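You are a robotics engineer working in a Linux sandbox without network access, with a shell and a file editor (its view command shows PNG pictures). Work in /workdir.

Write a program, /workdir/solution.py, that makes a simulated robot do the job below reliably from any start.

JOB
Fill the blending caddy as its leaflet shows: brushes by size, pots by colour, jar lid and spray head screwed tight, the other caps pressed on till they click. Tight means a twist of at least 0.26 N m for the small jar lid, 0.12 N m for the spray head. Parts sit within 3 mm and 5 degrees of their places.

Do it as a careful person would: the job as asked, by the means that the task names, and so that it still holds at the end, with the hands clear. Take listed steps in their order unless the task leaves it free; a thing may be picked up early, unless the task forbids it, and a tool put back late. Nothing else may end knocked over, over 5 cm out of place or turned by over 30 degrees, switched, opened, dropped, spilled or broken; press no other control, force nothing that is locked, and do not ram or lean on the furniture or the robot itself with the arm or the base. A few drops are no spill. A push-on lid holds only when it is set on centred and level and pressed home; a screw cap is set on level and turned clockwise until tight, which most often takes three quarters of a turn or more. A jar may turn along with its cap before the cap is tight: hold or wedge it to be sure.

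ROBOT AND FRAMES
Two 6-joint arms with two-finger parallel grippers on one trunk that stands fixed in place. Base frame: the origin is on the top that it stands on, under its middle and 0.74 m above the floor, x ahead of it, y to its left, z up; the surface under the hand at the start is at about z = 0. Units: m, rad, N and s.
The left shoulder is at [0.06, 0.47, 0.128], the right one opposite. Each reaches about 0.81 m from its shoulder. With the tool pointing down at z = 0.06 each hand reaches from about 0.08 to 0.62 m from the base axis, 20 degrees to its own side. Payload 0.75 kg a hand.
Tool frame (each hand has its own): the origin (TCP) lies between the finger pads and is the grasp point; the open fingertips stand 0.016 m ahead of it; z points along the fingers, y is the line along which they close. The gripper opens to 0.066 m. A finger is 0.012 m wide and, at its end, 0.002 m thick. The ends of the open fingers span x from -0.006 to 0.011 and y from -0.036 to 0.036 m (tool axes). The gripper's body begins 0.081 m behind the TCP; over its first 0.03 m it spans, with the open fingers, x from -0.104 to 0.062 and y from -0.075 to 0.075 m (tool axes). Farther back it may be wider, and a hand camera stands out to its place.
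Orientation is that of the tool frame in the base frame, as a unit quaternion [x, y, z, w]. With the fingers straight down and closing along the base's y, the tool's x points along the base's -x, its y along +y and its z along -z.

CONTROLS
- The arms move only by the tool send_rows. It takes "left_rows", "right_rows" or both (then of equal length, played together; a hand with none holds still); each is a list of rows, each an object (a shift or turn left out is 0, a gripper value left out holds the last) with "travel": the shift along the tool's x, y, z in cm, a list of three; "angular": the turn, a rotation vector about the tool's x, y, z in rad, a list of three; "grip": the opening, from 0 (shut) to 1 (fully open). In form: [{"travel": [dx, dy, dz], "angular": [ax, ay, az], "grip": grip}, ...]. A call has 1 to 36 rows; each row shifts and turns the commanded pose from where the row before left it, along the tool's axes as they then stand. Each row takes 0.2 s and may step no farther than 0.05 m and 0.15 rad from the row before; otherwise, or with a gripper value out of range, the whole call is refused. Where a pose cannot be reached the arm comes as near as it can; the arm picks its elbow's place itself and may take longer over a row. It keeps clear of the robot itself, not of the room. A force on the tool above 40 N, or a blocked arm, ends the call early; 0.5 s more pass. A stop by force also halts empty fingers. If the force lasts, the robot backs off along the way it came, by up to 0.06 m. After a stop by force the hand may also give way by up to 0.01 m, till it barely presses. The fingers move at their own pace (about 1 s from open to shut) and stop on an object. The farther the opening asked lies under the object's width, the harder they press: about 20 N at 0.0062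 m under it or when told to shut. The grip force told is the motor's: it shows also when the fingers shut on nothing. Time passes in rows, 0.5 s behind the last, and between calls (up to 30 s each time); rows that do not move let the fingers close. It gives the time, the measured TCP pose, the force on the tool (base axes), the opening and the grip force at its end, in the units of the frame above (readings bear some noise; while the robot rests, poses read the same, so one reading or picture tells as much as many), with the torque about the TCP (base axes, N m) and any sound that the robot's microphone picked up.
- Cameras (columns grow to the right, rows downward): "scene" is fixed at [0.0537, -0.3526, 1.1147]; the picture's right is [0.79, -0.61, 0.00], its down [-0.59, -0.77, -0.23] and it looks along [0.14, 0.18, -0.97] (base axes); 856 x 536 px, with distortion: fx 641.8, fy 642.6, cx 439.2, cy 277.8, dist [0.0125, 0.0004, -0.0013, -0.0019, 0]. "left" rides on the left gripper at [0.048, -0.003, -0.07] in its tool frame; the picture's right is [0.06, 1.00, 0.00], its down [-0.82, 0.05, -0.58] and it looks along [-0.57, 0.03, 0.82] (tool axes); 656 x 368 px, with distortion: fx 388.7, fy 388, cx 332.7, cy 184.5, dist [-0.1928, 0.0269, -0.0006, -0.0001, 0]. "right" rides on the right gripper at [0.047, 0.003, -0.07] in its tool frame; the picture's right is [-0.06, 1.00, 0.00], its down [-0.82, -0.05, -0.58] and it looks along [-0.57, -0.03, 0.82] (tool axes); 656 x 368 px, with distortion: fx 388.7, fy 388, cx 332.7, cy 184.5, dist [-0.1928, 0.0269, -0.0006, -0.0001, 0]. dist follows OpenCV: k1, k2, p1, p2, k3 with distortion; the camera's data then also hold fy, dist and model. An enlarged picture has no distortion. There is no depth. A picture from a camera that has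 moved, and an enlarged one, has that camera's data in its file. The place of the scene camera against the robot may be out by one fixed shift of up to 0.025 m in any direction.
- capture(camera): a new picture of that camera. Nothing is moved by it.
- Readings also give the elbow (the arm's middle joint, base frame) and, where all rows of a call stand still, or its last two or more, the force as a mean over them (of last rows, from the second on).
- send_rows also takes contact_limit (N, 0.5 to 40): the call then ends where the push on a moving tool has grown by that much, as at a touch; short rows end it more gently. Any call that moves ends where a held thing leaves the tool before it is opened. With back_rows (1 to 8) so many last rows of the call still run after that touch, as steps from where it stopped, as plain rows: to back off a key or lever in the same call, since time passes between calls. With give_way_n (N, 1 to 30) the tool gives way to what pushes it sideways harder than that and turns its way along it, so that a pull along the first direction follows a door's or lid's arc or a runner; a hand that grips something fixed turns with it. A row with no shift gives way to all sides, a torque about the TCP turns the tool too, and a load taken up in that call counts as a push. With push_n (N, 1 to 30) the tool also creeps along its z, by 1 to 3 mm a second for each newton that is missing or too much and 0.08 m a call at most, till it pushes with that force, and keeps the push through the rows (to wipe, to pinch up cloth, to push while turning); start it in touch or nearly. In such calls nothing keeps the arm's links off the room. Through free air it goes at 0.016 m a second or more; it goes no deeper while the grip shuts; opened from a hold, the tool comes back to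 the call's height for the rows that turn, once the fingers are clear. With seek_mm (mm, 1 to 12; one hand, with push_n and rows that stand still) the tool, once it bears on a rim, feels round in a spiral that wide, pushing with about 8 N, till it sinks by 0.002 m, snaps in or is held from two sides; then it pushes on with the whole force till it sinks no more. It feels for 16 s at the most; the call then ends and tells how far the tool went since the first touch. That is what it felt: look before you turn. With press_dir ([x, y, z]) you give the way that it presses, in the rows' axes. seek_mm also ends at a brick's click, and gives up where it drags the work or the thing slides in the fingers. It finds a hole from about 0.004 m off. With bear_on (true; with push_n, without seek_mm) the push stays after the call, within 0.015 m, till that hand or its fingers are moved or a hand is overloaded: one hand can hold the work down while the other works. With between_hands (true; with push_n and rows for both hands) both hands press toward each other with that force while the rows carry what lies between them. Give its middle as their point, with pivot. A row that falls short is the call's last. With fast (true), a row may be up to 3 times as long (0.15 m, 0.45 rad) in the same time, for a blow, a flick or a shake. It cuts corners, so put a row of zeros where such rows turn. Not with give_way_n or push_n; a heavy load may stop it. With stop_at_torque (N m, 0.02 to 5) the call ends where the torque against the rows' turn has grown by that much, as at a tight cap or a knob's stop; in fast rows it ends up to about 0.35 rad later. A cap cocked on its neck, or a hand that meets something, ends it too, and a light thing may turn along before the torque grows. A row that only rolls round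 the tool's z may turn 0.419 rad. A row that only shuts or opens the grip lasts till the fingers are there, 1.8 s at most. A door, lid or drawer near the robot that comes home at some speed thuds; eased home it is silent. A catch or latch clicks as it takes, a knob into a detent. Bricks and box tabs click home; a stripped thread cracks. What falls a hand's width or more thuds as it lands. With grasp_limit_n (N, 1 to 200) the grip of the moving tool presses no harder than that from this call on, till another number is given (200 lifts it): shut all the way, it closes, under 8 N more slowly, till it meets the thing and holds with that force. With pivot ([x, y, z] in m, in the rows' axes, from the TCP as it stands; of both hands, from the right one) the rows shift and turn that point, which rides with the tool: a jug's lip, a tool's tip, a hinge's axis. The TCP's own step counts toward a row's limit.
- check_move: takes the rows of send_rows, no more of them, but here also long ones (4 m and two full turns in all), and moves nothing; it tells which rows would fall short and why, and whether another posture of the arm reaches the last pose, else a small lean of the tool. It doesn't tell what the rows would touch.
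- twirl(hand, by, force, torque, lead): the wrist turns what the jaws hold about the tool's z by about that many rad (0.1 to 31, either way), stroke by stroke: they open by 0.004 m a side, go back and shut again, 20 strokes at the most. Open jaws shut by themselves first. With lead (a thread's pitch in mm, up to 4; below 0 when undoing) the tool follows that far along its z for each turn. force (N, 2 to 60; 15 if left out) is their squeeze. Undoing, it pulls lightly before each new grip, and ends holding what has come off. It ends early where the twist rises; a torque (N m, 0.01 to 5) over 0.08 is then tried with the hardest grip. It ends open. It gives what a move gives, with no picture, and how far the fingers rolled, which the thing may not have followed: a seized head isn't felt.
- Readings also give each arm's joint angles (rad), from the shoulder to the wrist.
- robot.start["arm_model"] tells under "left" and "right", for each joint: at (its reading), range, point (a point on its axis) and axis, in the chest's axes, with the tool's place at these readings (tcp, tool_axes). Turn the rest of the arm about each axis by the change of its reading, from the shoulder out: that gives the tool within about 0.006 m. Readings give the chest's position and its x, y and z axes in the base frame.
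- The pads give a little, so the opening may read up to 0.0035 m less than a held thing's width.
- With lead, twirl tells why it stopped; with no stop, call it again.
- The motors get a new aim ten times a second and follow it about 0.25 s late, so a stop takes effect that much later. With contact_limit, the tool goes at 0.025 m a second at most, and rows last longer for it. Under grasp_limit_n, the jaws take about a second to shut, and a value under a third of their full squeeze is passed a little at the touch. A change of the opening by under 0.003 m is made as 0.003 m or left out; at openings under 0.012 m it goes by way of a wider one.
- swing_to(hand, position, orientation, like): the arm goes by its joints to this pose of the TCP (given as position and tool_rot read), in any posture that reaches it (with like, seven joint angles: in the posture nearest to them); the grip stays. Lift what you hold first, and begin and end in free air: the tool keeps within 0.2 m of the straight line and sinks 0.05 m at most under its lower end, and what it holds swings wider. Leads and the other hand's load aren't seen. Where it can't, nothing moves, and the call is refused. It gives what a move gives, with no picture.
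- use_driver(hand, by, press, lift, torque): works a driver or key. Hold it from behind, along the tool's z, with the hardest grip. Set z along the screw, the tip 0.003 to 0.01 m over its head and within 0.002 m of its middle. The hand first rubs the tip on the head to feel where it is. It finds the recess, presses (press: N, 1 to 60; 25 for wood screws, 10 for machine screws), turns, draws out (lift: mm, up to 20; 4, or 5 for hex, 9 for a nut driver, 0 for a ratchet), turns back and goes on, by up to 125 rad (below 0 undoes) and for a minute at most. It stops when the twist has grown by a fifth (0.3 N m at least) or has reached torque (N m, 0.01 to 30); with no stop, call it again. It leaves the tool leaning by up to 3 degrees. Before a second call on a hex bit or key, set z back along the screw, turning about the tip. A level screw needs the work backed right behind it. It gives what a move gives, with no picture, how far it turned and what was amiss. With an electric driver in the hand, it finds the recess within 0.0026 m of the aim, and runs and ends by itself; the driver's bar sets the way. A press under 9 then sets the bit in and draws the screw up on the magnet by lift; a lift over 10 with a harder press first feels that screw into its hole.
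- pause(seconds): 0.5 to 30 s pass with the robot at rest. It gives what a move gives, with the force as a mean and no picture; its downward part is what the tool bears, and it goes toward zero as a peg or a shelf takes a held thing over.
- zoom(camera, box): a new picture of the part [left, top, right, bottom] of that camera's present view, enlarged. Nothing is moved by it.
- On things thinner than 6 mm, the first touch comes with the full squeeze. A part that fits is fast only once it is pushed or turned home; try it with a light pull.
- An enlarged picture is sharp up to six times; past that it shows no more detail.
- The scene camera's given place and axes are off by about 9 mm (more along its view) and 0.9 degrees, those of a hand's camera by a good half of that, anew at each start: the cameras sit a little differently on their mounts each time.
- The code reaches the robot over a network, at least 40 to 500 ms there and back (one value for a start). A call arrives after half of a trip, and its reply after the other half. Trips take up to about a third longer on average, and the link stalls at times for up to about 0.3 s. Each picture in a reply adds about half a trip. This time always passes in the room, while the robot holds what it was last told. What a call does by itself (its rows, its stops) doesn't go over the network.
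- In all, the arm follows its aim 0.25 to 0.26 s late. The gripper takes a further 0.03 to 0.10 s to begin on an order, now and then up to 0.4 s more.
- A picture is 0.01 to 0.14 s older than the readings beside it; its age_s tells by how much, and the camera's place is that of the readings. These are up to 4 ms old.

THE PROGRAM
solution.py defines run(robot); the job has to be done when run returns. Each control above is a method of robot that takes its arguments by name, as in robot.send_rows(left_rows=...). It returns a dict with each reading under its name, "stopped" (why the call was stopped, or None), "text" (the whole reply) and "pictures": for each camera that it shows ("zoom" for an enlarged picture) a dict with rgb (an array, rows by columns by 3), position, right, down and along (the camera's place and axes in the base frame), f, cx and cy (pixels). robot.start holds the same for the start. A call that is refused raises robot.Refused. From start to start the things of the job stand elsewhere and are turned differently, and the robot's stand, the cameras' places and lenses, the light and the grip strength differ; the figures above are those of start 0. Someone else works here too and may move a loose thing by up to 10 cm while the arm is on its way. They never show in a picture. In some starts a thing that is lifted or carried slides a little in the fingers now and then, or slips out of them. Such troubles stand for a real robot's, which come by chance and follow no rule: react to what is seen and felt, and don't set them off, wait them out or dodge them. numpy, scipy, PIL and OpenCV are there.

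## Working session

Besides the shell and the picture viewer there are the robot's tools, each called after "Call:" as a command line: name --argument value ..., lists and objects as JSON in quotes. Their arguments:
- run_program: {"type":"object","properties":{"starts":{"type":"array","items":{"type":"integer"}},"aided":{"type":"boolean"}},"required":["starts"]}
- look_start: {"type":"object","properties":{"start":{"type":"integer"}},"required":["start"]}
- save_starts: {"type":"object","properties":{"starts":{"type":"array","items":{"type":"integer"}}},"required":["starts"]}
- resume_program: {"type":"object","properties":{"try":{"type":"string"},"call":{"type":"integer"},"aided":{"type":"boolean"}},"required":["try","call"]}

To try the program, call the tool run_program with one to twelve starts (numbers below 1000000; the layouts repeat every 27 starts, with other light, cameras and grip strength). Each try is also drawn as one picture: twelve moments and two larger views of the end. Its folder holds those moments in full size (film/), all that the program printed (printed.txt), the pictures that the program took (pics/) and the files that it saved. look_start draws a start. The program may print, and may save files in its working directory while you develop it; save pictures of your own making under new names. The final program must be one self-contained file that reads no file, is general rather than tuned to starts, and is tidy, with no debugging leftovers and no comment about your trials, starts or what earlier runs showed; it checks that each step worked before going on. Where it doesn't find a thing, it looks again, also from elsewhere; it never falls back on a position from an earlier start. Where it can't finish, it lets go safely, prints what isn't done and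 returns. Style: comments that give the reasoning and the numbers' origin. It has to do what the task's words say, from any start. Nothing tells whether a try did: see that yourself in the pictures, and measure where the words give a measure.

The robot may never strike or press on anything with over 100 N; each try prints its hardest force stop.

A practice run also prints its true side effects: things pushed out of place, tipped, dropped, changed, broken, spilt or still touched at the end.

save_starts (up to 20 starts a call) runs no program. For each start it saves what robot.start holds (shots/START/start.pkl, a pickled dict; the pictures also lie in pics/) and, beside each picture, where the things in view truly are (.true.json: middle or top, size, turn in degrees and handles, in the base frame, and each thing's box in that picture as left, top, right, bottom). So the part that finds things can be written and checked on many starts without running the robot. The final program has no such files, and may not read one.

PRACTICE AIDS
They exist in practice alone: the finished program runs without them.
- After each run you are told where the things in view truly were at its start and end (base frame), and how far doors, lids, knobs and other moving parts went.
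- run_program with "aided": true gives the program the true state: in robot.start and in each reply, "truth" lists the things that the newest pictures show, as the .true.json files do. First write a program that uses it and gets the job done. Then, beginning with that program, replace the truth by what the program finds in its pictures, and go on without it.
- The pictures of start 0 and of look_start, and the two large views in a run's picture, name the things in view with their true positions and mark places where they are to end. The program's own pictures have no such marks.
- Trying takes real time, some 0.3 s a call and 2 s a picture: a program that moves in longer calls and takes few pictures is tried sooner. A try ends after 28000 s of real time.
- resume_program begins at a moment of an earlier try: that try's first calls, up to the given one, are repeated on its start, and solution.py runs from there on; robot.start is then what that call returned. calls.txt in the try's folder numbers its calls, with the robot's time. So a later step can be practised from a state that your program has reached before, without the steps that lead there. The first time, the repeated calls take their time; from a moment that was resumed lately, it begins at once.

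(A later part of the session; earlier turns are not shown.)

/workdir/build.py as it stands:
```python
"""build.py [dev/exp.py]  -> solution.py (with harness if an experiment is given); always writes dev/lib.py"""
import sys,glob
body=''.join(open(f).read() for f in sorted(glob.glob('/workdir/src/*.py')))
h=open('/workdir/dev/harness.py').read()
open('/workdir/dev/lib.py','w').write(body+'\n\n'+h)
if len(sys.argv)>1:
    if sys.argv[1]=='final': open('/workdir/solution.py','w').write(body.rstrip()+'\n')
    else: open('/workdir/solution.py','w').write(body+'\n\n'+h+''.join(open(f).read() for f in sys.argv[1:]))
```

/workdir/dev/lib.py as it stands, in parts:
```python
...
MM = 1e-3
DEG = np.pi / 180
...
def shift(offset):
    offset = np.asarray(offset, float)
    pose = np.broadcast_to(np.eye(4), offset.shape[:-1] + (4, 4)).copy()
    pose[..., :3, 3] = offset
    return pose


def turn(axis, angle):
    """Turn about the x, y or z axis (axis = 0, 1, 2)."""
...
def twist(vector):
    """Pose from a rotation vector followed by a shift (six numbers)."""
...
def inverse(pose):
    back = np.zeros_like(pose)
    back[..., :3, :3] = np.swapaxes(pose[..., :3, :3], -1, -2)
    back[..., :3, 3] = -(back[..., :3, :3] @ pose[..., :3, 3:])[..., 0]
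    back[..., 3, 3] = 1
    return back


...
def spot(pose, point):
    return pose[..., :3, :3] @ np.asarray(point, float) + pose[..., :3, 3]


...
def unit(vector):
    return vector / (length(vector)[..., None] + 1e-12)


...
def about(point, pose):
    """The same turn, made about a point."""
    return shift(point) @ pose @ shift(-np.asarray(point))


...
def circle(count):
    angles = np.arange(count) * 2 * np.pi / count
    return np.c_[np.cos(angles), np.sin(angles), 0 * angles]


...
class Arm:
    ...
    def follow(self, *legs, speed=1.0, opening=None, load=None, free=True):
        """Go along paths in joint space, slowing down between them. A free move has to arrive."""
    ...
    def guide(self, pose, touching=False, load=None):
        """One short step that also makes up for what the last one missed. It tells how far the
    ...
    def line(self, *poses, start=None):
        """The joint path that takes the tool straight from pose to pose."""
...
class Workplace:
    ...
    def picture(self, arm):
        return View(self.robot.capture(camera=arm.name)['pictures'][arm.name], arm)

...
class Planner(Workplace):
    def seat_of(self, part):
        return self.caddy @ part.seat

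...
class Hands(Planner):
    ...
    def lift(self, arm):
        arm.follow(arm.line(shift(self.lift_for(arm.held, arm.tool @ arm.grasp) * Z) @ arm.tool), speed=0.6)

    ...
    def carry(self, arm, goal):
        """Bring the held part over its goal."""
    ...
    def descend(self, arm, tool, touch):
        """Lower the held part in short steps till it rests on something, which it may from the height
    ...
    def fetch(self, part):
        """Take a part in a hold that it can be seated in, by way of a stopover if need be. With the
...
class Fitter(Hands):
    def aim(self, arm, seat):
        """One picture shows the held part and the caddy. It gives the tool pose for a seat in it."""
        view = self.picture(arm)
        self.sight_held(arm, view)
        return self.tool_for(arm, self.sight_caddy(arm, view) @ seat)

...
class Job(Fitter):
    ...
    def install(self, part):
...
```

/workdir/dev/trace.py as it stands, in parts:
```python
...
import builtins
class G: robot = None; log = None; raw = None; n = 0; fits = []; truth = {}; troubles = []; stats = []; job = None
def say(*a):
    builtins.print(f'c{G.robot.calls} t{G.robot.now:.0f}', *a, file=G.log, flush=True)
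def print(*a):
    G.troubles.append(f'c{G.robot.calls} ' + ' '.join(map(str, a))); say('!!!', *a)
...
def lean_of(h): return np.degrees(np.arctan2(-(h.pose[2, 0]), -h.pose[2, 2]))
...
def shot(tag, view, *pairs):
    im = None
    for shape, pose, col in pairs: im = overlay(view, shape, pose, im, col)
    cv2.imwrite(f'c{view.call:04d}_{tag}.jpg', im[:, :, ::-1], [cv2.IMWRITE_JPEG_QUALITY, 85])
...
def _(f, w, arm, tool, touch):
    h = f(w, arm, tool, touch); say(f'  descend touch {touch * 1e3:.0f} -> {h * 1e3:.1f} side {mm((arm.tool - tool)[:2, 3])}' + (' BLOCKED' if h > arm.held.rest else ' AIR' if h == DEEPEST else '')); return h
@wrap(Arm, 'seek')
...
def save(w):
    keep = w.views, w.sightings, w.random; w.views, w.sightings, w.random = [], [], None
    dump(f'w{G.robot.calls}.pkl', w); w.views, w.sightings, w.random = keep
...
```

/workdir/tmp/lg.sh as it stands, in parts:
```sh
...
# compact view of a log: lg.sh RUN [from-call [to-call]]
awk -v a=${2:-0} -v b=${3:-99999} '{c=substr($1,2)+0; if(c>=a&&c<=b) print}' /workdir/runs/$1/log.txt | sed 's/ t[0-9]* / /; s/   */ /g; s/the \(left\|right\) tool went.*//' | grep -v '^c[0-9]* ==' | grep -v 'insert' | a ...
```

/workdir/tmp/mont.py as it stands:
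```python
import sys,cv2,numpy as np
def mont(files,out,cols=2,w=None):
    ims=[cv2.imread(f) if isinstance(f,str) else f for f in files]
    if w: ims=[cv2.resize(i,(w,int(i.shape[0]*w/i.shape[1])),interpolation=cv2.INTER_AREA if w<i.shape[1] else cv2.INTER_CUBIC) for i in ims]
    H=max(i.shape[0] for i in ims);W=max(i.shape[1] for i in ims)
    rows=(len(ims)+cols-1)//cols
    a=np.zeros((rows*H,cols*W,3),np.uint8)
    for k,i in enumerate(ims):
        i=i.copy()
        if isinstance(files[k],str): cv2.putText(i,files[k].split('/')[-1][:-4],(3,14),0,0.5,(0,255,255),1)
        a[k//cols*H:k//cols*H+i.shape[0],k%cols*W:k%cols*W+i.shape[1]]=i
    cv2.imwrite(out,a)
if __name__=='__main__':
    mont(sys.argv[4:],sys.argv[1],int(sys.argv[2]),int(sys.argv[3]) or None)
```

```bash
cd /workdir; for s in 7 8 12; do echo == $s; grep -E 'descend|rock|heard' runs/048_start$s/log.txt | sed 's/ t[0-9]* / /; s/   */ /g; s/descend touch/d/; s/BLOCKED/B/' | tail -n +2 | tr '\n' '|' | cut -c1-1900; echo; done; tail -8 runs/048_start2/log.txt; python3 tmp/mont.py tmp/a.png 4 440 $(ls runs/048_start12/*_held.jpg | tail -11 | head -8)  $(ls runs/048_start8/*_held.jpg | tail -11 | head -4)
```

```text
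== 7
c121 d -0 -> 0.3 side (-0.4 -0.7)|c168 d 66 -> 16.5 side (0.2 -0.2) B|c179 rock low(3.2 0.4 -0.9) swept(-1.8 -0.5 -1.6) up(-0.1 0.0 -4.2)|c187 d 15 -> 4.5 side (0.9 -0.2)|c204 d 20 -> 4.3 side (-0.3 0.1)|c216 d 20 -> 14.3 side (0.6 -0.1) B|c227 rock low(4.4 0.2 2.3) swept(1.5 -0.8 3.0) up(-4.1 1.7 3.9)|c230 d 20 -> 18.4 side (-2.0 0.9) B|c240 d 20 -> 18.5 side (0.1 0.7) B|c251 rock low(3.7 -0.1 -1.4) swept(-1.1 -1.0 -0.9) up(-3.0 0.5 -4.9)|c259 d 15 -> 5.0 side (-0.7 -0.6)|c276 d 20 -> 4.1 side (-0.3 0.8)|c285 d 20 -> 18.4 side (0.1 0.3) B|c296 rock low(3.8 -0.1 -0.7) swept(-1.0 -0.7 -0.3) up(-0.9 -1.0 -0.3)|c300 d 20 -> 18.4 side (-0.2 -0.5) B|c310 d 20 -> 18.2 side (0.3 -0.7) B|c321 rock low(3.8 0.1 -0.6) swept(-0.7 -0.8 -0.7) up(-3.1 1.9 0.1)|c324 d 21 -> 18.1 side (0.1 0.1) B|c341 d 20 -> 4.2 side (0.7 -0.4)|c358 d 20 -> 4.3 side (0.1 0.4)|c368 d 20 -> 18.0 side (0.1 -0.2) B|c379 rock low(3.6 -0.1 -0.4) swept(0.2 -1.2 -0.2) up(-2.7 0.0 0.2)|c383 d 20 -> 18.1 side (0.8 -0.4) B|c397 d 4 -> -0.1 side (0.4 -1.7)|

== 8
c146 d 4 -> -9.0 side (-0.3 -0.1) AIR|c193 d 66 -> 11.6 side (-0.0 0.0) B|c204 rock low(3.1 0.3 0.2) swept(-1.6 1.1 -0.1) up(-0.6 0.5 0.4)|c208 d 14 -> 12.1 side (-0.2 -0.7) B|c225 d 20 -> 2.5 side (-0.4 -0.1)|c237 d 20 -> 14.6 side (0.5 -1.0) B|c248 rock low(3.4 0.7 0.0) swept(-1.6 1.2 -0.9) up(-0.1 0.2 -0.4)|c252 d 16 -> 14.0 side (-0.6 -1.1) B|c265 d 20 -> 11.6 side (-0.0 -0.6) B|c276 rock low(4.4 -0.7 0.7) swept(0.3 0.3 0.3) up(-1.4 -0.2 -4.3)|c284 d 10 -> -0.3 side (0.2 0.7)|c300 d 20 -> 7.1 side (0.6 -0.8) B|c312 d 20 -> 12.9 side (0.2 0.2) B|c323 rock low(3.2 -0.6 -0.5) swept(1.4 0.7 -0.6) up(-4.0 -2.3 -0.0)|c326 d 15 -> 13.1 side (-1.6 -1.1) B|c338 d 20 -> 12.9 side (-0.1 -0.2) B|c349 rock low(3.3 -0.2 0.0) swept(-0.5 0.1 -0.7) up(-4.0 -0.8 -2.9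)|c354 d 12 -> 8.3 side (-2.0 0.7) B|c373 d 20 -> 0.1 side (-0.9 -0.4)|c386 d 20 -> 12.3 side (0.1 -0.8) B|c397 rock low(3.2 0.5 -0.6) swept(0.5 1.3 -1.6) up(-4.1 0.9 -2.0)|c401 d 12 -> 9.4 side (-0.1 -0.6) B|c413 d 20 -> 11.7 side (-1.3 -1.6) B|c424 rock low(3.8 -0.1 -1.0) swept(-0.5 -0.8 -0.5) up(-3.1 -1.5 -0.1)|c427 d 14 -> 11.5 side (-1.4 0.3) B|c438 d 4 -> 7.1 side (0.0 -0.1) B|

== 12
c149 d 4 -> -9.0 side (0.4 -0.4) AIR|c195 d 66 -> 16.4 side (-0.3 0.5) B|c206 rock low(3.0 0.5 -0.3) swept(-2.0 0.0 -0.2) up(-0.9 -0.7 0.3)|c210 d 19 -> 16.5 side (-0.1 -0.5) B|c226 d 20 -> 4.4 side (-0.8 0.0)|c236 d 20 -> 18.5 side (-0.0 0.2) B|c247 rock low(3.3 0.8 -0.9) swept(0.8 0.2 -0.9) up(-4.9 -0.2 0.2)|c253 d 20 -> 14.7 side (1.0 -0.7) B|c264 d 20 -> 14.7 side (1.1 0.2) B|c275 rock low(4.8 0.5 2.2) swept(2.1 0.6 2.8) up(-3.8 0.5 3.5)|c279 d 20 -> 18.5 side (-0.7 0.3) B|c295 d 20 -> 4.6 side (0.8 -0.1)|c307 d 20 -> 14.6 side (-0.2 0.2) B|c318 rock low(4.7 0.2 1.9) swept(3.2 -0.6 0.9) up(-2.7 0.4 2.5)|c321 d 19 -> 17.2 side (-1.6 1.4) B|c330 d 20 -> 18.7 side (-0.1 0.1) B|c341 rock low(3.1 0.4 -0.4) swept(-0.0 -0.2 0.5) up(-3.1 -1.2 0.5)|c345 d 21 -> 18.7 side (0.7 0.1) B|c354 d 20 -> 18.9 side (0.2 0.4) B|c365 rock low(3.3 0.5 -0.7) swept(-0.1 -0.1 -0.4) up(-2.3 1.2 -0.1)|c368 d 21 -> 18.7 side (0.7 -1.1) B|c378 d 20 -> 18.8 side (-0.7 0.4) B|c389 rock low(3.3 -0.0 -0.4) swept(-1.1 0.1 0.2) up(-1.4 -1.4 -2.0)|c393 d 19 -> 15.3 side (0.7 0.7) B|c403 d 20 -> 15.4 side (-0.2 0.8) B|c414 rock low(4.2 1.1 0.9) swept(2.0 1.1 1.7) up(-4.4 0.8 2.8)|c418 d 20 -> 18.5 side (0.4 -1.2) B|c432 d 4 -> 0.3 side (0.1 -0.3)|

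c103 t236   caddy 108/113 seat moved (-0.4 0.4 0.1)
c119 t251   descend touch 15 -> -0.7 side (0.4 0.3)
c122 t254   seated 140/206 merit 0.34 off (0.4 0.7 0.2) (0.7 -0.8 0.0)
c122 t254  take spray head right lean 70 head 90 w 27.4 gap 7.0 at (555.0 24.0 16.6)
c125 t266   sight 136/163 merit 0.70 moved (-0.2 0.3 0.2) turned (-0.1 0.0 0.1)
c132 t274   held w 25.7 off (-4.0 0.0 3.2) ease 0.2
c132 t274 !!! Giving up: the right arm cannot go straight there.
c133 t280 !!! Not done: bridge, black brush, red brush, blue brush, green brush, white brush, cup, jar, jar lid, spray head, overcap, purple pot, blue pot, teal pot, white pot, purple lid, blue lid, teal lid, white lid.
```

View /workdir/tmp/a.png

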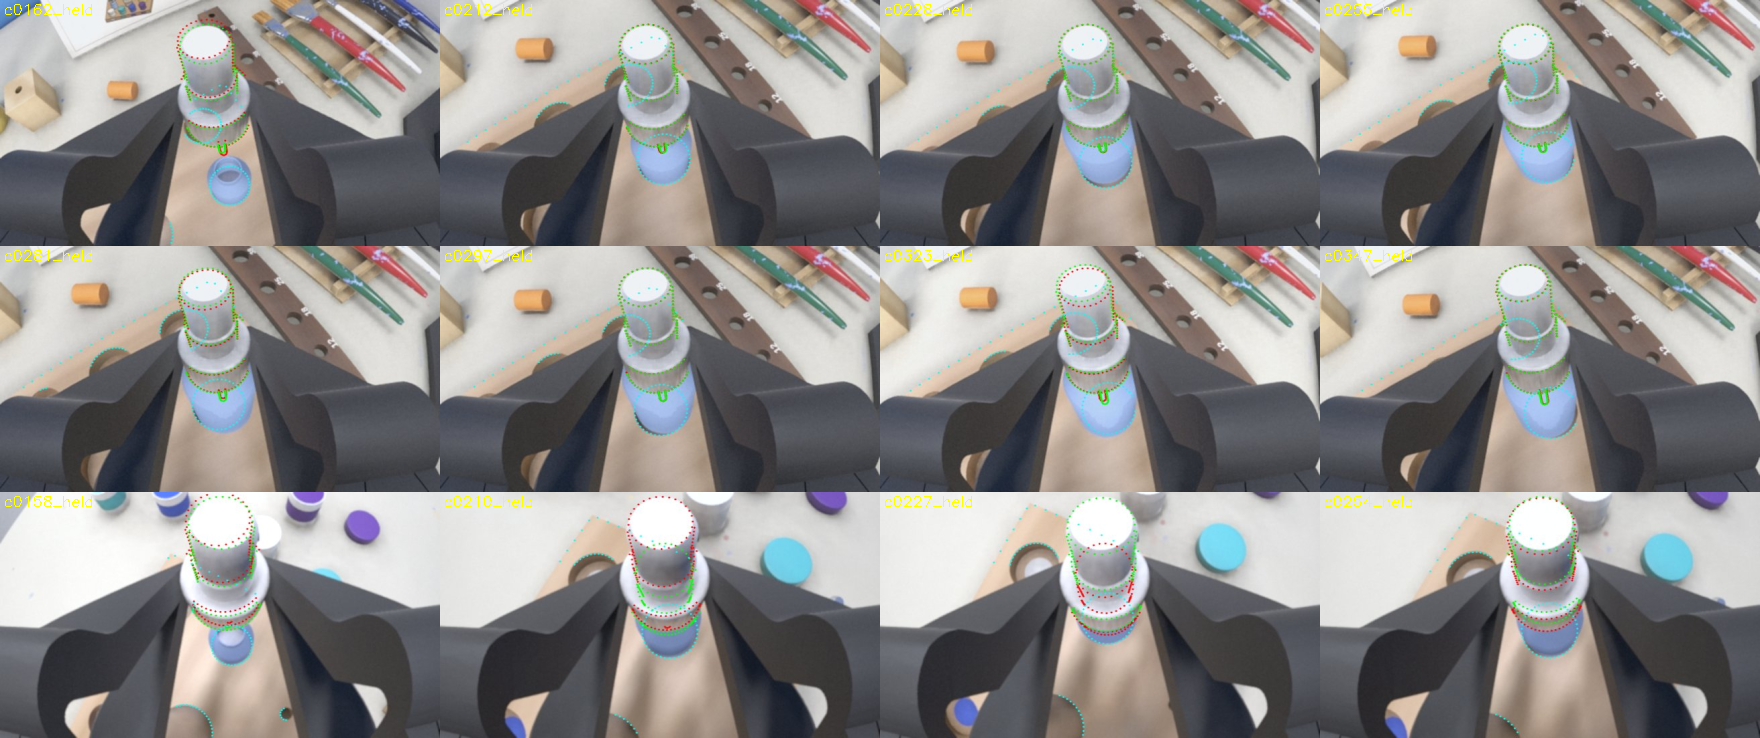

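```bash
cd /workdir; cat > dev/e12.py <<'E'


def hook(self, arm, tool, height, side, tilt=14 * DEG, out=4.5 * MM, back=4 * MM):
    base = shift(height * Z) @ tool
    mouth = (base @ arm.grasp)[:3, 3]
    lip = mouth + 10.5 * MM * side
    def pose(aside, up, angle):
        return shift(aside * side + up * Z) @ about(lip, twist(np.r_[angle * np.cross(Z, side), 0, 0, 0])) @ base
    def tell(tag):
        d = spot(arm.tool @ inverse(base), lip) - lip
        return f'{tag}({d @ side * 1e3:.1f} {d @ np.cross(Z, side) * 1e3:.1f} {d[2] * 1e3:.1f})'
    out_ = []
    arm.follow(arm.line(pose(0, 4 * MM, 0), pose(out, 3 * MM, tilt)), speed=0.5, free=False)
    for up in (1, -1, -3, -5, -7):
        lag = arm.guide(pose(out, up * MM, tilt), touching=up < 0)
        if up < 0 and lag > 2 * MM: break
    dip = up * MM + lag + 0.7 * MM
    out_.append(tell('low'))
    arm.guide(pose(out, dip, tilt), touching=True)
    for aside in np.linspace(out, -back, 6)[1:]:
        arm.guide(pose(aside, dip, tilt))
    out_.append(tell('swept'))
    for share in (0.75, 0.5, 0.25, 0):
        arm.guide(pose(-back, dip - (1 - share) * 2 * MM, tilt * share), touching=True)
    out_.append(tell('up'))
    arm.guide(pose(-back / 2, dip - 3 * MM, 0), touching=True)
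    arm.guide(pose(0, dip - 4 * MM, 0), touching=True)
    out_.append(tell('in'))
    say('  rock', *out_)

def fill(self):
    self.install(self.parts['bottle'])
    part = self.parts['spray head']
    arm = self.fetch(part); self.lift(arm); self.carry(arm, self.seat_of(part))
    res = []; save(self)
    tool0 = self.aim(arm, part.seat)
    rim = self.descend(arm, shift(3 * MM * X) @ tool0, 66 * MM)
    for k, nudge in enumerate(np.vstack([0 * Z, 0 * Z, 1.5 * MM * circle(4), 2.5 * MM * circle(6)])):
        tool = shift(nudge) @ tool0
        arm.follow(arm.line(shift((rim + 12 * MM) * Z) @ tool), speed=0.3, free=False)
        for up in (8, 6, 4, 2): arm.guide(shift((rim + up * MM) * Z) @ tool)
        side = unit(np.cross(Z, arm.tool[:3, 1])) * (1 if k % 2 else -1)
        hook(self, arm, tool, rim, side)
        h = (arm.tool - tool)[2, 3]
        res.append(f'{(h - rim) * 1e3:.0f}')
        shot('test', self.picture(arm), (part.shape, arm.tool @ arm.grasp, (0, 255, 0)))
    print(f'lean {lean_of(arm.hold):.0f} rim {rim * 1e3:.1f}', *res)
    arm.follow(arm.line(shift(100 * MM * Z) @ tool), speed=0.3)
    self.parts = {}
Job.fill = fill
Job.withdraw = lambda self: None
E
python3 build.py dev/trace.py dev/e12.py
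```

```text
(no output)
```

Call:
run_program --starts '[7,8,12]'

```text
start 7: the program ran to its end; ended at 568 s after 450 calls; force stops 0; side effects: kit pump is still touched; picture: runs/049_start7/film.png
truly, at the start (base frame, m): blending caddy middle [0.229, -0.172, 0.045], turned -93.0 degrees; white paint pot middle [0.233, 0.024, 0.022], turned -94.0 degrees; teal paint pot middle [0.162, 0.094, 0.022], turned -106.0 degrees; blue paint pot middle [0.085, -0.037, 0.022], turned -70.0 degrees; purple paint pot middle [0.242, 0.091, 0.022], turned 67.0 degrees; small mist bottle middle [0.383, 0.318, 0.037], turned 165.0 degrees; small retarder jar middle [0.336, 0.201, 0.031], turned 7.0 degrees; rinse cup middle [0.506, 0.034, 0.033], turned -12.0 degrees; brush bridge middle [0.295, -0.355, 0.005], turned 0.0 degrees; white blending brush middle [0.315, -0.522, 0.018], turned 96.0 degrees; green blending brush middle [0.306, -0.419, 0.019], turned 96.0 degrees; blue blending brush middle [0.329, -0.628, 0.02], turned 96.0 degrees; red blending brush middle [0.316, -0.471, 0.021], turned 96.0 degrees; black blending brush middle [0.329, -0.575, 0.021], turned 96.0 degrees; white pot lid middle [0.253, 0.185, 0.006], turned -104.0 degrees; teal pot lid middle [0.335, 0.016, 0.006], turned -85.0 degrees
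truly, at the end (base frame, m): blending caddy middle [0.229, -0.172, 0.045], turned -92.0 degrees; white paint pot middle [0.233, 0.024, 0.022], turned -94.0 degrees; teal paint pot middle [0.162, 0.094, 0.022], turned -106.0 degrees; blue paint pot middle [0.085, -0.037, 0.022], turned -70.0 degrees; purple paint pot middle [0.242, 0.091, 0.022], turned 67.0 degrees; small mist bottle middle [0.233, -0.086, 0.141], turned -103.0 degrees; small retarder jar middle [0.336, 0.201, 0.031], turned 7.0 degrees; rinse cup middle [0.506, 0.034, 0.033], turned -12.0 degrees; brush bridge middle [0.295, -0.355, 0.005], turned 0.0 degrees; white blending brush middle [0.315, -0.522, 0.018], turned 96.0 degrees; blue blending brush middle [0.329, -0.628, 0.02], turned 96.0 degrees; black blending brush middle [0.329, -0.575, 0.021], turned 96.0 degrees; white pot lid middle [0.253, 0.185, 0.006], turned -104.0 degrees; teal pot lid middle [0.335, 0.016, 0.006], turned -85.0 degrees; blue pot lid middle [0.106, 0.179, 0.006], turned 94.0 degrees; purple pot lid middle [0.337, 0.101, 0.006], turned -66.0 degrees

[c450 p60 sim 568 real 843 wait 807] cpu 37 
c449 lean 80 rim 17.7 0 -6 -0 -6 -10 -0 -8 -7 -11 0 1 1
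c450 The caddy is filled.

start 8: the program ran to its end; ended at 525 s after 448 calls; force stops 0; side effects: kit pump is still touched; picture: runs/049_start8/film.png
truly, at the start (base frame, m): blending caddy middle [0.295, -0.27, 0.045], turned -90.0 degrees; white paint pot middle [0.275, -0.071, 0.022], turned -47.0 degrees; teal paint pot middle [0.076, -0.084, 0.022], turned -55.0 degrees; blue paint pot middle [0.159, -0.061, 0.022], turned 132.0 degrees; purple paint pot middle [0.297, 0.0, 0.022], turned -96.0 degrees; small mist bottle middle [0.522, -0.255, 0.037], turned -86.0 degrees; small retarder jar middle [0.534, 0.107, 0.031], turned -168.0 degrees; rinse cup middle [0.648, -0.087, 0.033], turned -111.0 degrees; brush bridge middle [0.361, -0.45, 0.005], turned -1.0 degrees; white blending brush middle [0.366, -0.606, 0.018], turned 90.0 degrees; green blending brush middle [0.367, -0.503, 0.019], turned 90.0 degrees; blue blending brush middle [0.368, -0.713, 0.02], turned 90.0 degrees; red blending brush middle [0.371, -0.556, 0.021], turned 90.0 degrees; black blending brush middle [0.374, -0.66, 0.021], turned 90.0 degrees; white pot lid middle [0.176, 0.046, 0.006], turned -106.0 degrees; teal pot lid middle [0.355, -0.08, 0.006], turned -90.0 degrees
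truly, at the end (base frame, m): blending caddy middle [0.295, -0.27, 0.045], turned -90.0 degrees; white paint pot middle [0.275, -0.071, 0.022], turned -47.0 degrees; teal paint pot middle [0.076, -0.084, 0.022], turned -55.0 degrees; blue paint pot middle [0.159, -0.061, 0.022], turned 132.0 degrees; small mist bottle middle [0.298, -0.179, 0.049], turned -6.0 degrees; small retarder jar middle [0.534, 0.107, 0.031], turned -168.0 degrees; rinse cup middle [0.648, -0.087, 0.033], turned -111.0 degrees; brush bridge middle [0.361, -0.45, 0.005], turned -1.0 degrees; white blending brush middle [0.366, -0.606, 0.018], turned 90.0 degrees; green blending brush middle [0.367, -0.503, 0.019], turned 90.0 degrees; blue blending brush middle [0.368, -0.713, 0.02], turned 90.0 degrees; red blending brush middle [0.371, -0.556, 0.021], turned 90.0 degrees; black blending brush middle [0.374, -0.66, 0.021], turned 90.0 degrees; white pot lid middle [0.176, 0.046, 0.006], turned -106.0 degrees; teal pot lid middle [0.355, -0.08, 0.006], turned -90.0 degrees; blue pot lid middle [0.071, 0.101, 0.006], turned -35.0 degrees

[c448 p60 sim 525 real 828 wait 795] cpu 35 
c447 lean 80 rim 14.7 0 -7 0 -9 -7 -9 -0 0 -5 -2 0 -1
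c448 The caddy is filled.

start 12: the program ran to its end; ended at 739 s after 482 calls; force stops 0; side effects: kit pump is still touched; picture: runs/049_start12/film.png
truly, at the start (base frame, m): blending caddy middle [0.201, -0.116, 0.045], turned 92.0 degrees; white paint pot middle [0.217, 0.076, 0.022], turned -94.0 degrees; teal paint pot middle [-0.043, 0.077, 0.022], turned -7.0 degrees; blue paint pot middle [0.154, 0.121, 0.022], turned -113.0 degrees; purple paint pot middle [0.216, 0.145, 0.022], turned -90.0 degrees; small mist bottle middle [0.516, 0.181, 0.037], turned -59.0 degrees; small retarder jar middle [0.339, 0.25, 0.031], turned 164.0 degrees; rinse cup middle [0.445, 0.051, 0.033], turned 28.0 degrees; brush bridge middle [0.295, -0.305, 0.005], turned 0.0 degrees; white blending brush middle [0.295, -0.473, 0.018], turned 98.0 degrees; green blending brush middle [0.282, -0.371, 0.019], turned 98.0 degrees; blue blending brush middle [0.313, -0.579, 0.02], turned 98.0 degrees; red blending brush middle [0.294, -0.423, 0.021], turned 98.0 degrees; black blending brush middle [0.311, -0.526, 0.021], turned 98.0 degrees; white pot lid middle [0.247, 0.229, 0.006], turned -94.0 degrees; teal pot lid middle [0.288, 0.085, 0.006], turned -89.0 degrees
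truly, at the end (base frame, m): blending caddy middle [0.201, -0.116, 0.045], turned 92.0 degrees; white paint pot middle [0.217, 0.076, 0.022], turned -94.0 degrees; teal paint pot middle [-0.043, 0.077, 0.022], turned -7.0 degrees; blue paint pot middle [0.154, 0.121, 0.022], turned -113.0 degrees; purple paint pot middle [0.216, 0.145, 0.022], turned -90.0 degrees; small mist bottle middle [0.2, -0.206, 0.049], turned -51.0 degrees; small retarder jar middle [0.339, 0.25, 0.031], turned 164.0 degrees; rinse cup middle [0.445, 0.051, 0.033], turned 28.0 degrees; brush bridge middle [0.295, -0.305, 0.005], turned 0.0 degrees; white blending brush middle [0.295, -0.473, 0.018], turned 98.0 degrees; green blending brush middle [0.282, -0.371, 0.019], turned 98.0 degrees; blue blending brush middle [0.313, -0.579, 0.02], turned 98.0 degrees; red blending brush middle [0.294, -0.423, 0.021], turned 98.0 degrees; black blending brush middle [0.311, -0.526, 0.021], turned 98.0 degrees; white pot lid middle [0.247, 0.229, 0.006], turned -94.0 degrees; teal pot lid middle [0.288, 0.085, 0.006], turned -89.0 degrees

[c482 p62 sim 739 real 1103 wait 1063] cpu 42 
c481 lean -60 rim 16.2 -0 -7 -7 -7 -0 -8 -8 -0 -0 -0 -0 -0
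c482 The caddy is filled.
```

```bash
cd /workdir; for s in 7 8 12; do echo == $s; grep -E 'rock' runs/049_start$s/log.txt | cut -d' ' -f5- ; done; python3 tmp/mont.py tmp/a.png 4 440 $(ls runs/049_start8/*_test.jpg | head -8)
```

```text
== 7
rock low(4.7 0.9 -5.5) swept(0.6 -1.6 -4.5) up(-4.5 1.1 1.2) in(0.7 0.6 0.5)
rock low(4.5 -1.1 -2.6) swept(-4.3 0.1 -2.5) up(-3.8 -0.5 -3.8) in(-0.8 0.3 -6.0)
rock low(4.5 0.4 -4.6) swept(-1.6 -1.4 -3.3) up(-4.8 1.5 0.1) in(-0.3 -0.3 -0.2)
rock low(4.9 -0.1 -2.2) swept(-3.2 0.2 -1.5) up(-3.9 -0.4 -2.8) in(-0.0 -0.4 -5.6)
rock low(4.0 0.2 -6.4) swept(1.8 -2.4 -4.2) up(-7.8 1.4 -5.9) in(-0.7 -0.3 -10.2)
rock low(4.3 -1.1 -2.3) swept(-3.7 -0.1 -1.5) up(-3.4 -1.0 0.6) in(-1.1 -0.2 -0.3)
rock low(4.9 0.2 -4.6) swept(-1.9 -0.5 -3.8) up(-5.6 -0.0 -7.2) in(-0.3 -0.5 -7.9)
rock low(4.0 0.4 -2.7) swept(-4.1 -0.1 -1.2) up(-3.9 -0.3 -4.5) in(-0.1 -0.3 -7.1)
rock low(4.4 0.2 -6.9) swept(1.1 -1.7 -5.3) up(-5.4 1.9 -7.1) in(-0.5 0.9 -10.6)
rock low(4.9 -0.2 -4.1) swept(-0.5 -1.1 -2.6) up(-7.1 0.2 1.1) in(-3.5 0.4 0.1)
rock low(4.9 1.3 -2.5) swept(-2.5 -0.7 -1.0) up(-5.0 1.0 1.8) in(-1.7 1.4 1.4)
rock low(4.7 -1.0 -3.2) swept(-2.3 -0.3 -1.2) up(-7.5 1.1 1.7) in(-4.3 0.7 1.0)
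== 8
rock low(5.1 -0.4 -2.8) swept(-3.9 1.1 -1.9) up(-4.0 -0.4 0.6) in(0.4 -0.5 0.2)
rock low(4.5 -0.4 -2.9) swept(-4.1 1.1 -0.6) up(-3.9 -0.7 -6.5) in(-0.4 0.1 -7.2)
rock low(4.6 -0.8 -2.4) swept(-3.5 0.8 -1.0) up(-3.7 0.1 0.9) in(-0.5 -1.3 0.1)
rock low(4.7 0.6 -3.5) swept(-3.2 0.3 -2.7) up(-4.3 -0.2 -7.7) in(-0.8 -0.8 -8.7)
rock low(5.2 -0.7 -3.4) swept(-2.7 1.3 -2.6) up(-4.3 0.2 -6.2) in(-0.4 -0.7 -7.2)
rock low(4.2 0.0 -3.9) swept(-3.6 0.7 -3.1) up(-3.8 1.2 -6.4) in(-0.1 -0.1 -8.7)
rock low(5.2 -0.5 -1.5) swept(-3.9 0.7 0.1) up(-3.8 0.7 1.2) in(0.1 0.0 0.0)
rock low(4.2 1.5 -3.1) swept(-3.9 0.3 -0.9) up(-3.9 1.4 1.1) in(-0.9 2.2 0.0)
rock low(5.5 -0.6 -2.0) swept(-2.8 2.0 -0.8) up(-4.1 0.3 -4.2) in(-1.1 -0.1 -5.0)
rock low(4.4 0.9 1.1) swept(-4.6 -0.0 1.7) up(-3.3 0.4 -0.3) in(-0.6 -0.1 -2.2)
rock low(4.6 -1.4 1.1) swept(-4.1 0.7 1.6) up(-3.7 0.1 1.1) in(-0.1 -0.4 0.3)
rock low(3.7 0.6 -4.7) swept(-3.0 0.1 -3.4) up(-4.0 1.7 0.1) in(-1.6 -1.2 -0.6)
== 12
rock low(3.4 -0.5 -3.9) swept(-2.9 -0.2 -2.4) up(-5.5 -1.0 0.5) in(-1.4 -1.2 -0.2)
rock low(5.2 0.8 -4.1) swept(-3.6 0.2 -3.5) up(-4.3 -0.3 -5.6) in(0.3 -0.4 -6.7)
rock low(4.5 -0.2 -3.7) swept(-3.3 0.1 -3.2) up(-3.6 -0.2 -5.3) in(-1.0 -0.6 -6.5)
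rock low(5.1 0.2 -3.8) swept(-2.9 -0.3 -2.9) up(-3.8 0.0 -4.7) in(-0.1 -0.1 -7.2)
rock low(4.3 -0.1 -3.5) swept(-4.2 0.1 -2.4) up(-4.0 -0.4 0.7) in(-1.0 -1.6 -0.3)
rock low(5.1 1.6 -4.0) swept(-4.3 -0.3 -3.1) up(-5.9 -1.7 -7.0) in(-0.5 -0.6 -7.9)
rock low(3.7 0.3 -3.8) swept(-2.8 0.0 -4.2) up(-3.8 -0.6 -5.3) in(-0.2 0.2 -7.6)
rock low(5.5 -0.0 -3.5) swept(-3.6 0.4 -2.0) up(-2.1 0.1 1.1) in(1.3 -0.7 0.1)
rock low(3.8 -0.0 -3.6) swept(-2.6 -0.3 -2.6) up(-4.0 -0.3 0.5) in(-2.5 -0.4 -0.3)
rock low(4.9 0.8 -3.8) swept(-2.2 0.2 -2.5) up(-3.1 1.0 0.8) in(0.7 0.5 0.2)
rock low(4.7 -0.6 -3.0) swept(-3.4 -0.1 -1.6) up(-4.4 -1.6 0.6) in(-0.8 -1.5 -0.4)
rock low(5.1 1.0 -3.8) swept(-3.2 0.4 -3.1) up(-2.6 1.1 0.4) in(-0.6 1.0 -0.2)
```

View /workdir/tmp/a.png

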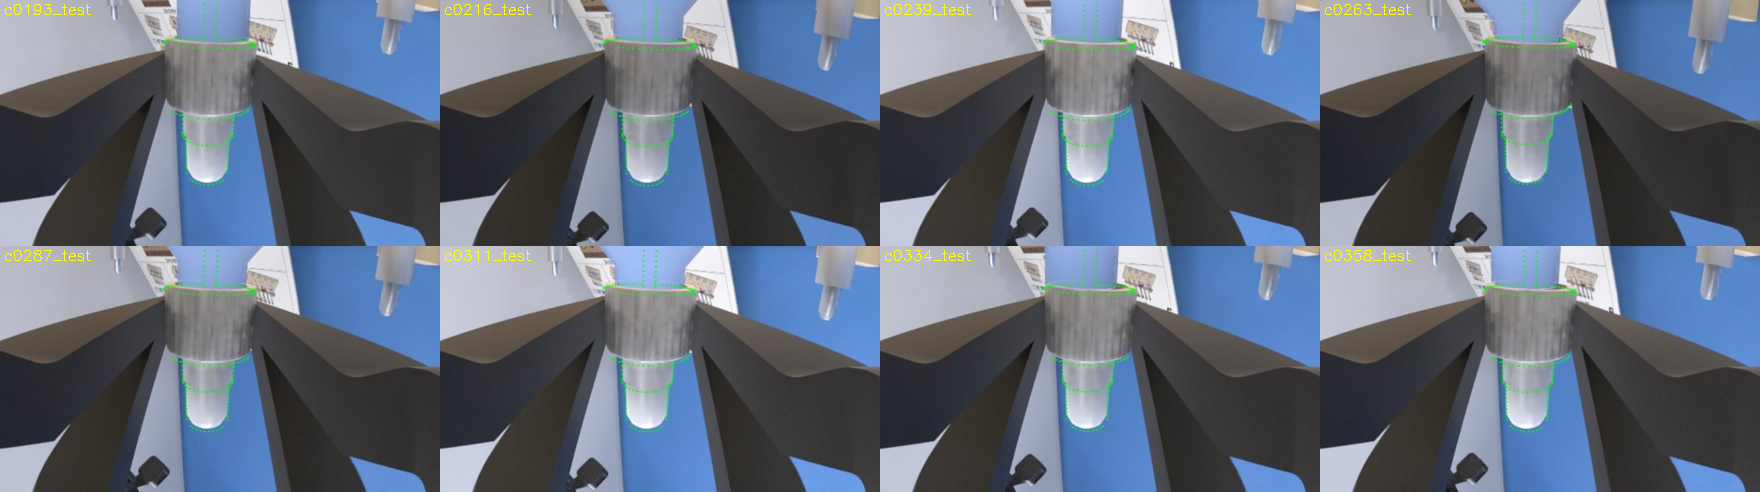

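```bash
cd /workdir; ls runs/049_start12/w*.pkl runs/049_start8/w*.pkl; cat > dev/e12.py <<'E'


def hook(self, arm, tool, height, side, tilt=12 * DEG, out=4.5 * MM, back=3.5 * MM):
    base = shift(height * Z) @ tool
    lip = (base @ arm.grasp)[:3, 3] + 10.5 * MM * side
    def pose(aside, up, angle):
        return shift(aside * side + up * MM * Z) @ about(lip, twist(np.r_[angle * np.cross(Z, side), 0, 0, 0])) @ base
    def tell(tag):
        d = spot(arm.tool @ inverse(base), lip) - lip
        return f'{tag}({d @ side * 1e3:.1f} {d @ np.cross(Z, side) * 1e3:.1f} {d[2] * 1e3:.1f})'
    out_ = []
    arm.follow(arm.line(pose(0, 4, 0), pose(out, 3, tilt)), speed=0.5, free=False)
    for up in (1, -0.5, -2):
        arm.guide(pose(out, up, tilt))
    out_.append(tell('low'))
    for aside in np.linspace(out, -back, 5)[1:]:
        arm.guide(pose(aside, -2, tilt))
    out_.append(tell('swept'))
    for share in (0.7, 0.4, 0.1, -0.2):
        arm.guide(pose(-back, -1.5, tilt * share), touching=share < 0.5)
        out_.append(tell(''))
    arm.guide(pose(-back, -3.5, -0.2 * tilt), touching=True)
    arm.guide(pose(0, -4, 0), touching=True)
    out_.append(tell('in'))
    say('  rock', *out_)

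def fill(self):
    arm = next(a for a in self.arms if a.held is not None); part = arm.held; res = []
    tool0 = self.aim(arm, part.seat)
    rim = self.descend(arm, shift(3 * MM * X) @ tool0, 66 * MM)
    for k, nudge in enumerate(np.vstack([0 * Z, 0 * Z, 0 * Z, 0 * Z, 1.5 * MM * circle(5), 2.5 * MM * circle(7)])):
        tool = shift(nudge) @ tool0
        arm.follow(arm.line(shift((rim + 10 * MM) * Z) @ tool), speed=0.3, free=False)
        for up in (7, 4): arm.guide(shift((rim + up * MM) * Z) @ tool)
        side = turn(2, k * 90 * DEG)[:3, :3] @ unit(np.cross(Z, arm.tool[:3, 1]))
        hook(self, arm, tool, rim, side)
        h = (arm.tool - tool)[2, 3]
        res.append(f'{(h - rim) * 1e3:.0f}')
    print(f'lean {lean_of(arm.hold):.0f} rim {rim * 1e3:.1f}', *res)
    arm.follow(arm.line(shift(100 * MM * Z) @ tool), speed=0.3)
    self.parts = {}
Job.fill = fill
Job.withdraw = lambda self: None
import glob
RESUME = sorted(glob.glob('/workdir/runs/049_start12/w*.pkl'), key=lambda f: int(f.split('/w')[-1][:-4]))[-1]
E
python3 build.py dev/trace.py dev/e12.py
```

```text
runs/049_start12/w160.pkl
runs/049_start12/w96.pkl
runs/049_start8/w135.pkl
runs/049_start8/w93.pkl
```

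Call:
resume_program --try "049_start12" --call 160

```text
start 12: the program ran to its end; ended at 376 s after 0 calls; force stops 0; side effects: kit pump is still touched; picture: runs/050_start12/film.png
truly, at the start (base frame, m): blending caddy middle [0.201, -0.116, 0.045], turned 92.0 degrees; white paint pot middle [0.217, 0.076, 0.022], turned -94.0 degrees; teal paint pot middle [-0.043, 0.077, 0.022], turned -7.0 degrees; blue paint pot middle [0.154, 0.121, 0.022], turned -113.0 degrees; purple paint pot middle [0.216, 0.145, 0.022], turned -90.0 degrees; small mist bottle middle [0.516, 0.181, 0.037], turned -59.0 degrees; small retarder jar middle [0.339, 0.25, 0.031], turned 164.0 degrees; rinse cup middle [0.445, 0.051, 0.033], turned 28.0 degrees; brush bridge middle [0.295, -0.305, 0.005], turned 0.0 degrees; white blending brush middle [0.295, -0.473, 0.018], turned 98.0 degrees; green blending brush middle [0.282, -0.371, 0.019], turned 98.0 degrees; blue blending brush middle [0.313, -0.579, 0.02], turned 98.0 degrees; red blending brush middle [0.294, -0.423, 0.021], turned 98.0 degrees; black blending brush middle [0.311, -0.526, 0.021], turned 98.0 degrees; white pot lid middle [0.247, 0.229, 0.006], turned -94.0 degrees; teal pot lid middle [0.288, 0.085, 0.006], turned -89.0 degrees
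truly, at the end (base frame, m): blending caddy middle [0.201, -0.116, 0.045], turned 92.0 degrees; white paint pot middle [0.217, 0.076, 0.022], turned -94.0 degrees; teal paint pot middle [-0.043, 0.077, 0.022], turned -7.0 degrees; blue paint pot middle [0.154, 0.121, 0.022], turned -113.0 degrees; purple paint pot middle [0.216, 0.145, 0.022], turned -90.0 degrees; small mist bottle middle [0.2, -0.205, 0.049], turned -56.0 degrees; small retarder jar middle [0.339, 0.25, 0.031], turned 164.0 degrees; rinse cup middle [0.445, 0.051, 0.033], turned 28.0 degrees; brush bridge middle [0.295, -0.305, 0.005], turned 0.0 degrees; white blending brush middle [0.295, -0.473, 0.018], turned 98.0 degrees; green blending brush middle [0.282, -0.371, 0.019], turned 98.0 degrees; blue blending brush middle [0.313, -0.579, 0.02], turned 98.0 degrees; red blending brush middle [0.294, -0.423, 0.021], turned 98.0 degrees; black blending brush middle [0.311, -0.526, 0.021], turned 98.0 degrees; white pot lid middle [0.247, 0.229, 0.006], turned -94.0 degrees; teal pot lid middle [0.288, 0.085, 0.006], turned -89.0 degrees
Traceback (most recent call last):
  File "solution.py", line 2680, in run
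    try: _run(G.robot)
         ~~~~^^^^^^^^^
  File "solution.py", line 2426, in run
    job.fill()
    ~~~~~~~~^^
  File "solution.py", line 2713, in fill
    tool0 = self.aim(arm, part.seat)
  File "solution.py", line 2554, in <lambda>
    f = getattr(cls, name); setattr(cls, name, lambda self, *a, **k: g(f, self, *a, **k))
                                                                     ~^^^^^^^^^^^^^^^^^^
  File "solution.py", line 2617, in _
    G.aims += 1; return f(w, arm, seat)
    ^^^^^^
AttributeError: type object 'G' has no attribute 'aims'


[c160 p0 sim 0 real 0 wait 0] cpu 0
```

```bash
cd /workdir; sed -i 's/^class G: robot = None;/class G: aims = 0; robot = None;/' dev/trace.py; python3 build.py dev/trace.py dev/e12.py
```

```text
(no output)
```

Call:
resume_program --try "049_start12" --call 160

```text
start 12: the program ran to its end; ended at 735 s after 307 calls; force stops 0; side effects: kit pump is still touched; picture: runs/051_start12/film.png
truly, at the start (base frame, m): blending caddy middle [0.201, -0.116, 0.045], turned 92.0 degrees; white paint pot middle [0.217, 0.076, 0.022], turned -94.0 degrees; teal paint pot middle [-0.043, 0.077, 0.022], turned -7.0 degrees; blue paint pot middle [0.154, 0.121, 0.022], turned -113.0 degrees; purple paint pot middle [0.216, 0.145, 0.022], turned -90.0 degrees; small mist bottle middle [0.516, 0.181, 0.037], turned -59.0 degrees; small retarder jar middle [0.339, 0.25, 0.031], turned 164.0 degrees; rinse cup middle [0.445, 0.051, 0.033], turned 28.0 degrees; brush bridge middle [0.295, -0.305, 0.005], turned 0.0 degrees; white blending brush middle [0.295, -0.473, 0.018], turned 98.0 degrees; green blending brush middle [0.282, -0.371, 0.019], turned 98.0 degrees; blue blending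 brush middle [0.313, -0.579, 0.02], turned 98.0 degrees; red blending brush middle [0.294, -0.423, 0.021], turned 98.0 degrees; black blending brush middle [0.311, -0.526, 0.021], turned 98.0 degrees; white pot lid middle [0.247, 0.229, 0.006], turned -94.0 degrees; teal pot lid middle [0.288, 0.085, 0.006], turned -89.0 degrees
truly, at the end (base frame, m): blending caddy middle [0.201, -0.116, 0.045], turned 92.0 degrees; white paint pot middle [0.217, 0.076, 0.022], turned -94.0 degrees; teal paint pot middle [-0.043, 0.077, 0.022], turned -7.0 degrees; blue paint pot middle [0.154, 0.121, 0.022], turned -113.0 degrees; purple paint pot middle [0.216, 0.145, 0.022], turned -90.0 degrees; small mist bottle middle [0.201, -0.205, 0.049], turned -56.0 degrees; small retarder jar middle [0.339, 0.25, 0.031], turned 164.0 degrees; rinse cup middle [0.445, 0.051, 0.033], turned 28.0 degrees; brush bridge middle [0.295, -0.305, 0.005], turned 0.0 degrees; white blending brush middle [0.295, -0.473, 0.018], turned 98.0 degrees; green blending brush middle [0.282, -0.371, 0.019], turned 98.0 degrees; blue blending brush middle [0.313, -0.579, 0.02], turned 98.0 degrees; red blending brush middle [0.294, -0.423, 0.021], turned 98.0 degrees; black blending brush middle [0.311, -0.526, 0.021], turned 98.0 degrees; white pot lid middle [0.247, 0.229, 0.006], turned -94.0 degrees; teal pot lid middle [0.288, 0.085, 0.006], turned -89.0 degrees

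[c467 p1 sim 734 real 343 wait 341] cpu 2 
c466 lean -60 rim 16.1 -4 -4 -5 -4 -4 -4 -4 -5 -4 -0 -0 -3 0 -4 0 -4
c467 The caddy is filled.
```

```bash
cd /workdir; grep -E 'rock' runs/051_start12/log.txt | cut -d' ' -f6- 
```

```text
low(4.4 0.2 -1.4) swept(-3.1 -0.9 -1.4) (-4.4 0.9 -1.7) (-3.4 -0.2 -0.9) (-4.0 -0.2 -1.2) (-3.4 0.2 -1.0) in(-0.1 -0.4 -4.0)
low(4.0 -0.1 -2.4) swept(-3.3 -0.1 -2.0) (-3.8 0.4 -2.1) (-4.0 -0.5 -1.5) (-3.9 0.3 -1.5) (-3.3 -0.0 -1.3) in(0.3 0.1 -3.9)
low(5.1 -0.5 -1.7) swept(-3.8 0.4 -2.1) (-4.2 0.1 -1.1) (-3.4 0.0 -1.3) (-3.1 0.5 -1.6) (-3.2 -0.8 -1.8) in(-0.5 0.3 -4.6)
low(4.2 0.0 -2.6) swept(-3.3 0.3 -1.8) (-3.6 -0.0 -1.7) (-3.4 -0.4 -1.6) (-3.2 -0.2 -2.1) (-3.5 0.4 -1.6) in(0.0 0.6 -3.8)
low(4.7 -0.7 -2.0) swept(-4.1 -0.1 -2.9) (-4.3 -0.6 -1.3) (-4.0 0.2 -1.0) (-3.3 0.2 -1.6) (-4.0 0.2 -1.8) in(-0.2 -0.1 -3.8)
low(4.3 0.2 -2.1) swept(-2.9 0.0 -1.7) (-3.5 0.3 -1.3) (-3.6 -0.5 -1.8) (-3.9 0.0 -1.2) (-3.7 -0.0 -1.6) in(0.6 0.4 -4.4)
low(4.2 0.2 -2.0) swept(-3.6 -0.1 -2.5) (-3.5 -0.2 -0.8) (-3.5 0.4 -1.2) (-4.0 -0.5 -1.2) (-3.7 -0.2 -1.4) in(0.0 0.4 -4.4)
low(4.6 -0.2 -2.0) swept(-2.8 0.6 -2.0) (-3.3 -0.0 -1.4) (-3.6 -0.4 -1.6) (-4.1 0.1 -1.5) (-3.7 0.1 -1.5) in(0.0 0.5 -4.6)
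low(4.7 -0.2 -2.4) swept(-3.8 -0.1 -2.3) (-3.9 0.0 -1.8) (-3.7 0.6 -1.3) (-3.6 -0.4 -1.4) (-4.3 -0.3 -1.7) in(0.8 0.4 -4.0)
low(4.1 -0.4 -2.2) swept(-2.3 0.6 -1.6) (-3.5 -0.0 -1.1) (-3.3 0.7 -0.4) (-2.5 0.1 0.6) (-2.5 0.1 1.5) in(0.4 0.1 -0.0)
low(4.1 -0.2 -2.0) swept(-2.7 -0.3 -0.3) (-3.1 -0.8 0.2) (-3.3 -0.9 0.6) (-2.9 0.1 0.9) (-2.9 -0.2 1.7) in(-0.6 -0.4 -0.1)
low(4.5 0.0 -1.3) swept(-3.5 -0.4 -2.9) (-4.0 -0.8 -2.3) (-3.3 -0.5 -1.8) (-3.5 0.1 -2.6) (-3.3 -0.1 -2.2) in(-0.3 0.2 -3.3)
low(4.9 -0.7 -2.6) swept(-2.8 0.1 -1.8) (-3.8 0.5 -0.9) (-3.2 0.6 -0.2) (-2.9 0.1 0.9) (-3.2 0.7 1.3) in(-0.8 0.6 0.4)
low(4.2 -0.8 -2.1) swept(-3.5 -0.5 -1.9) (-3.4 1.0 -2.2) (-3.6 -0.3 -2.3) (-3.9 0.1 -2.0) (-3.6 0.8 -1.8) in(-0.0 -0.3 -4.2)
low(4.5 0.3 -1.8) swept(-3.6 -0.8 -0.9) (-3.4 -0.5 -0.2) (-3.4 -1.1 -0.1) (-3.8 -1.5 0.7) (-3.7 -1.4 1.5) in(0.5 -1.1 0.1)
low(4.9 0.7 -2.1) swept(-3.1 -0.6 -2.9) (-3.7 0.2 -1.3) (-3.7 0.8 -1.6) (-3.0 -0.5 -2.2) (-4.0 0.1 -1.4) in(0.4 0.3 -4.0)
```

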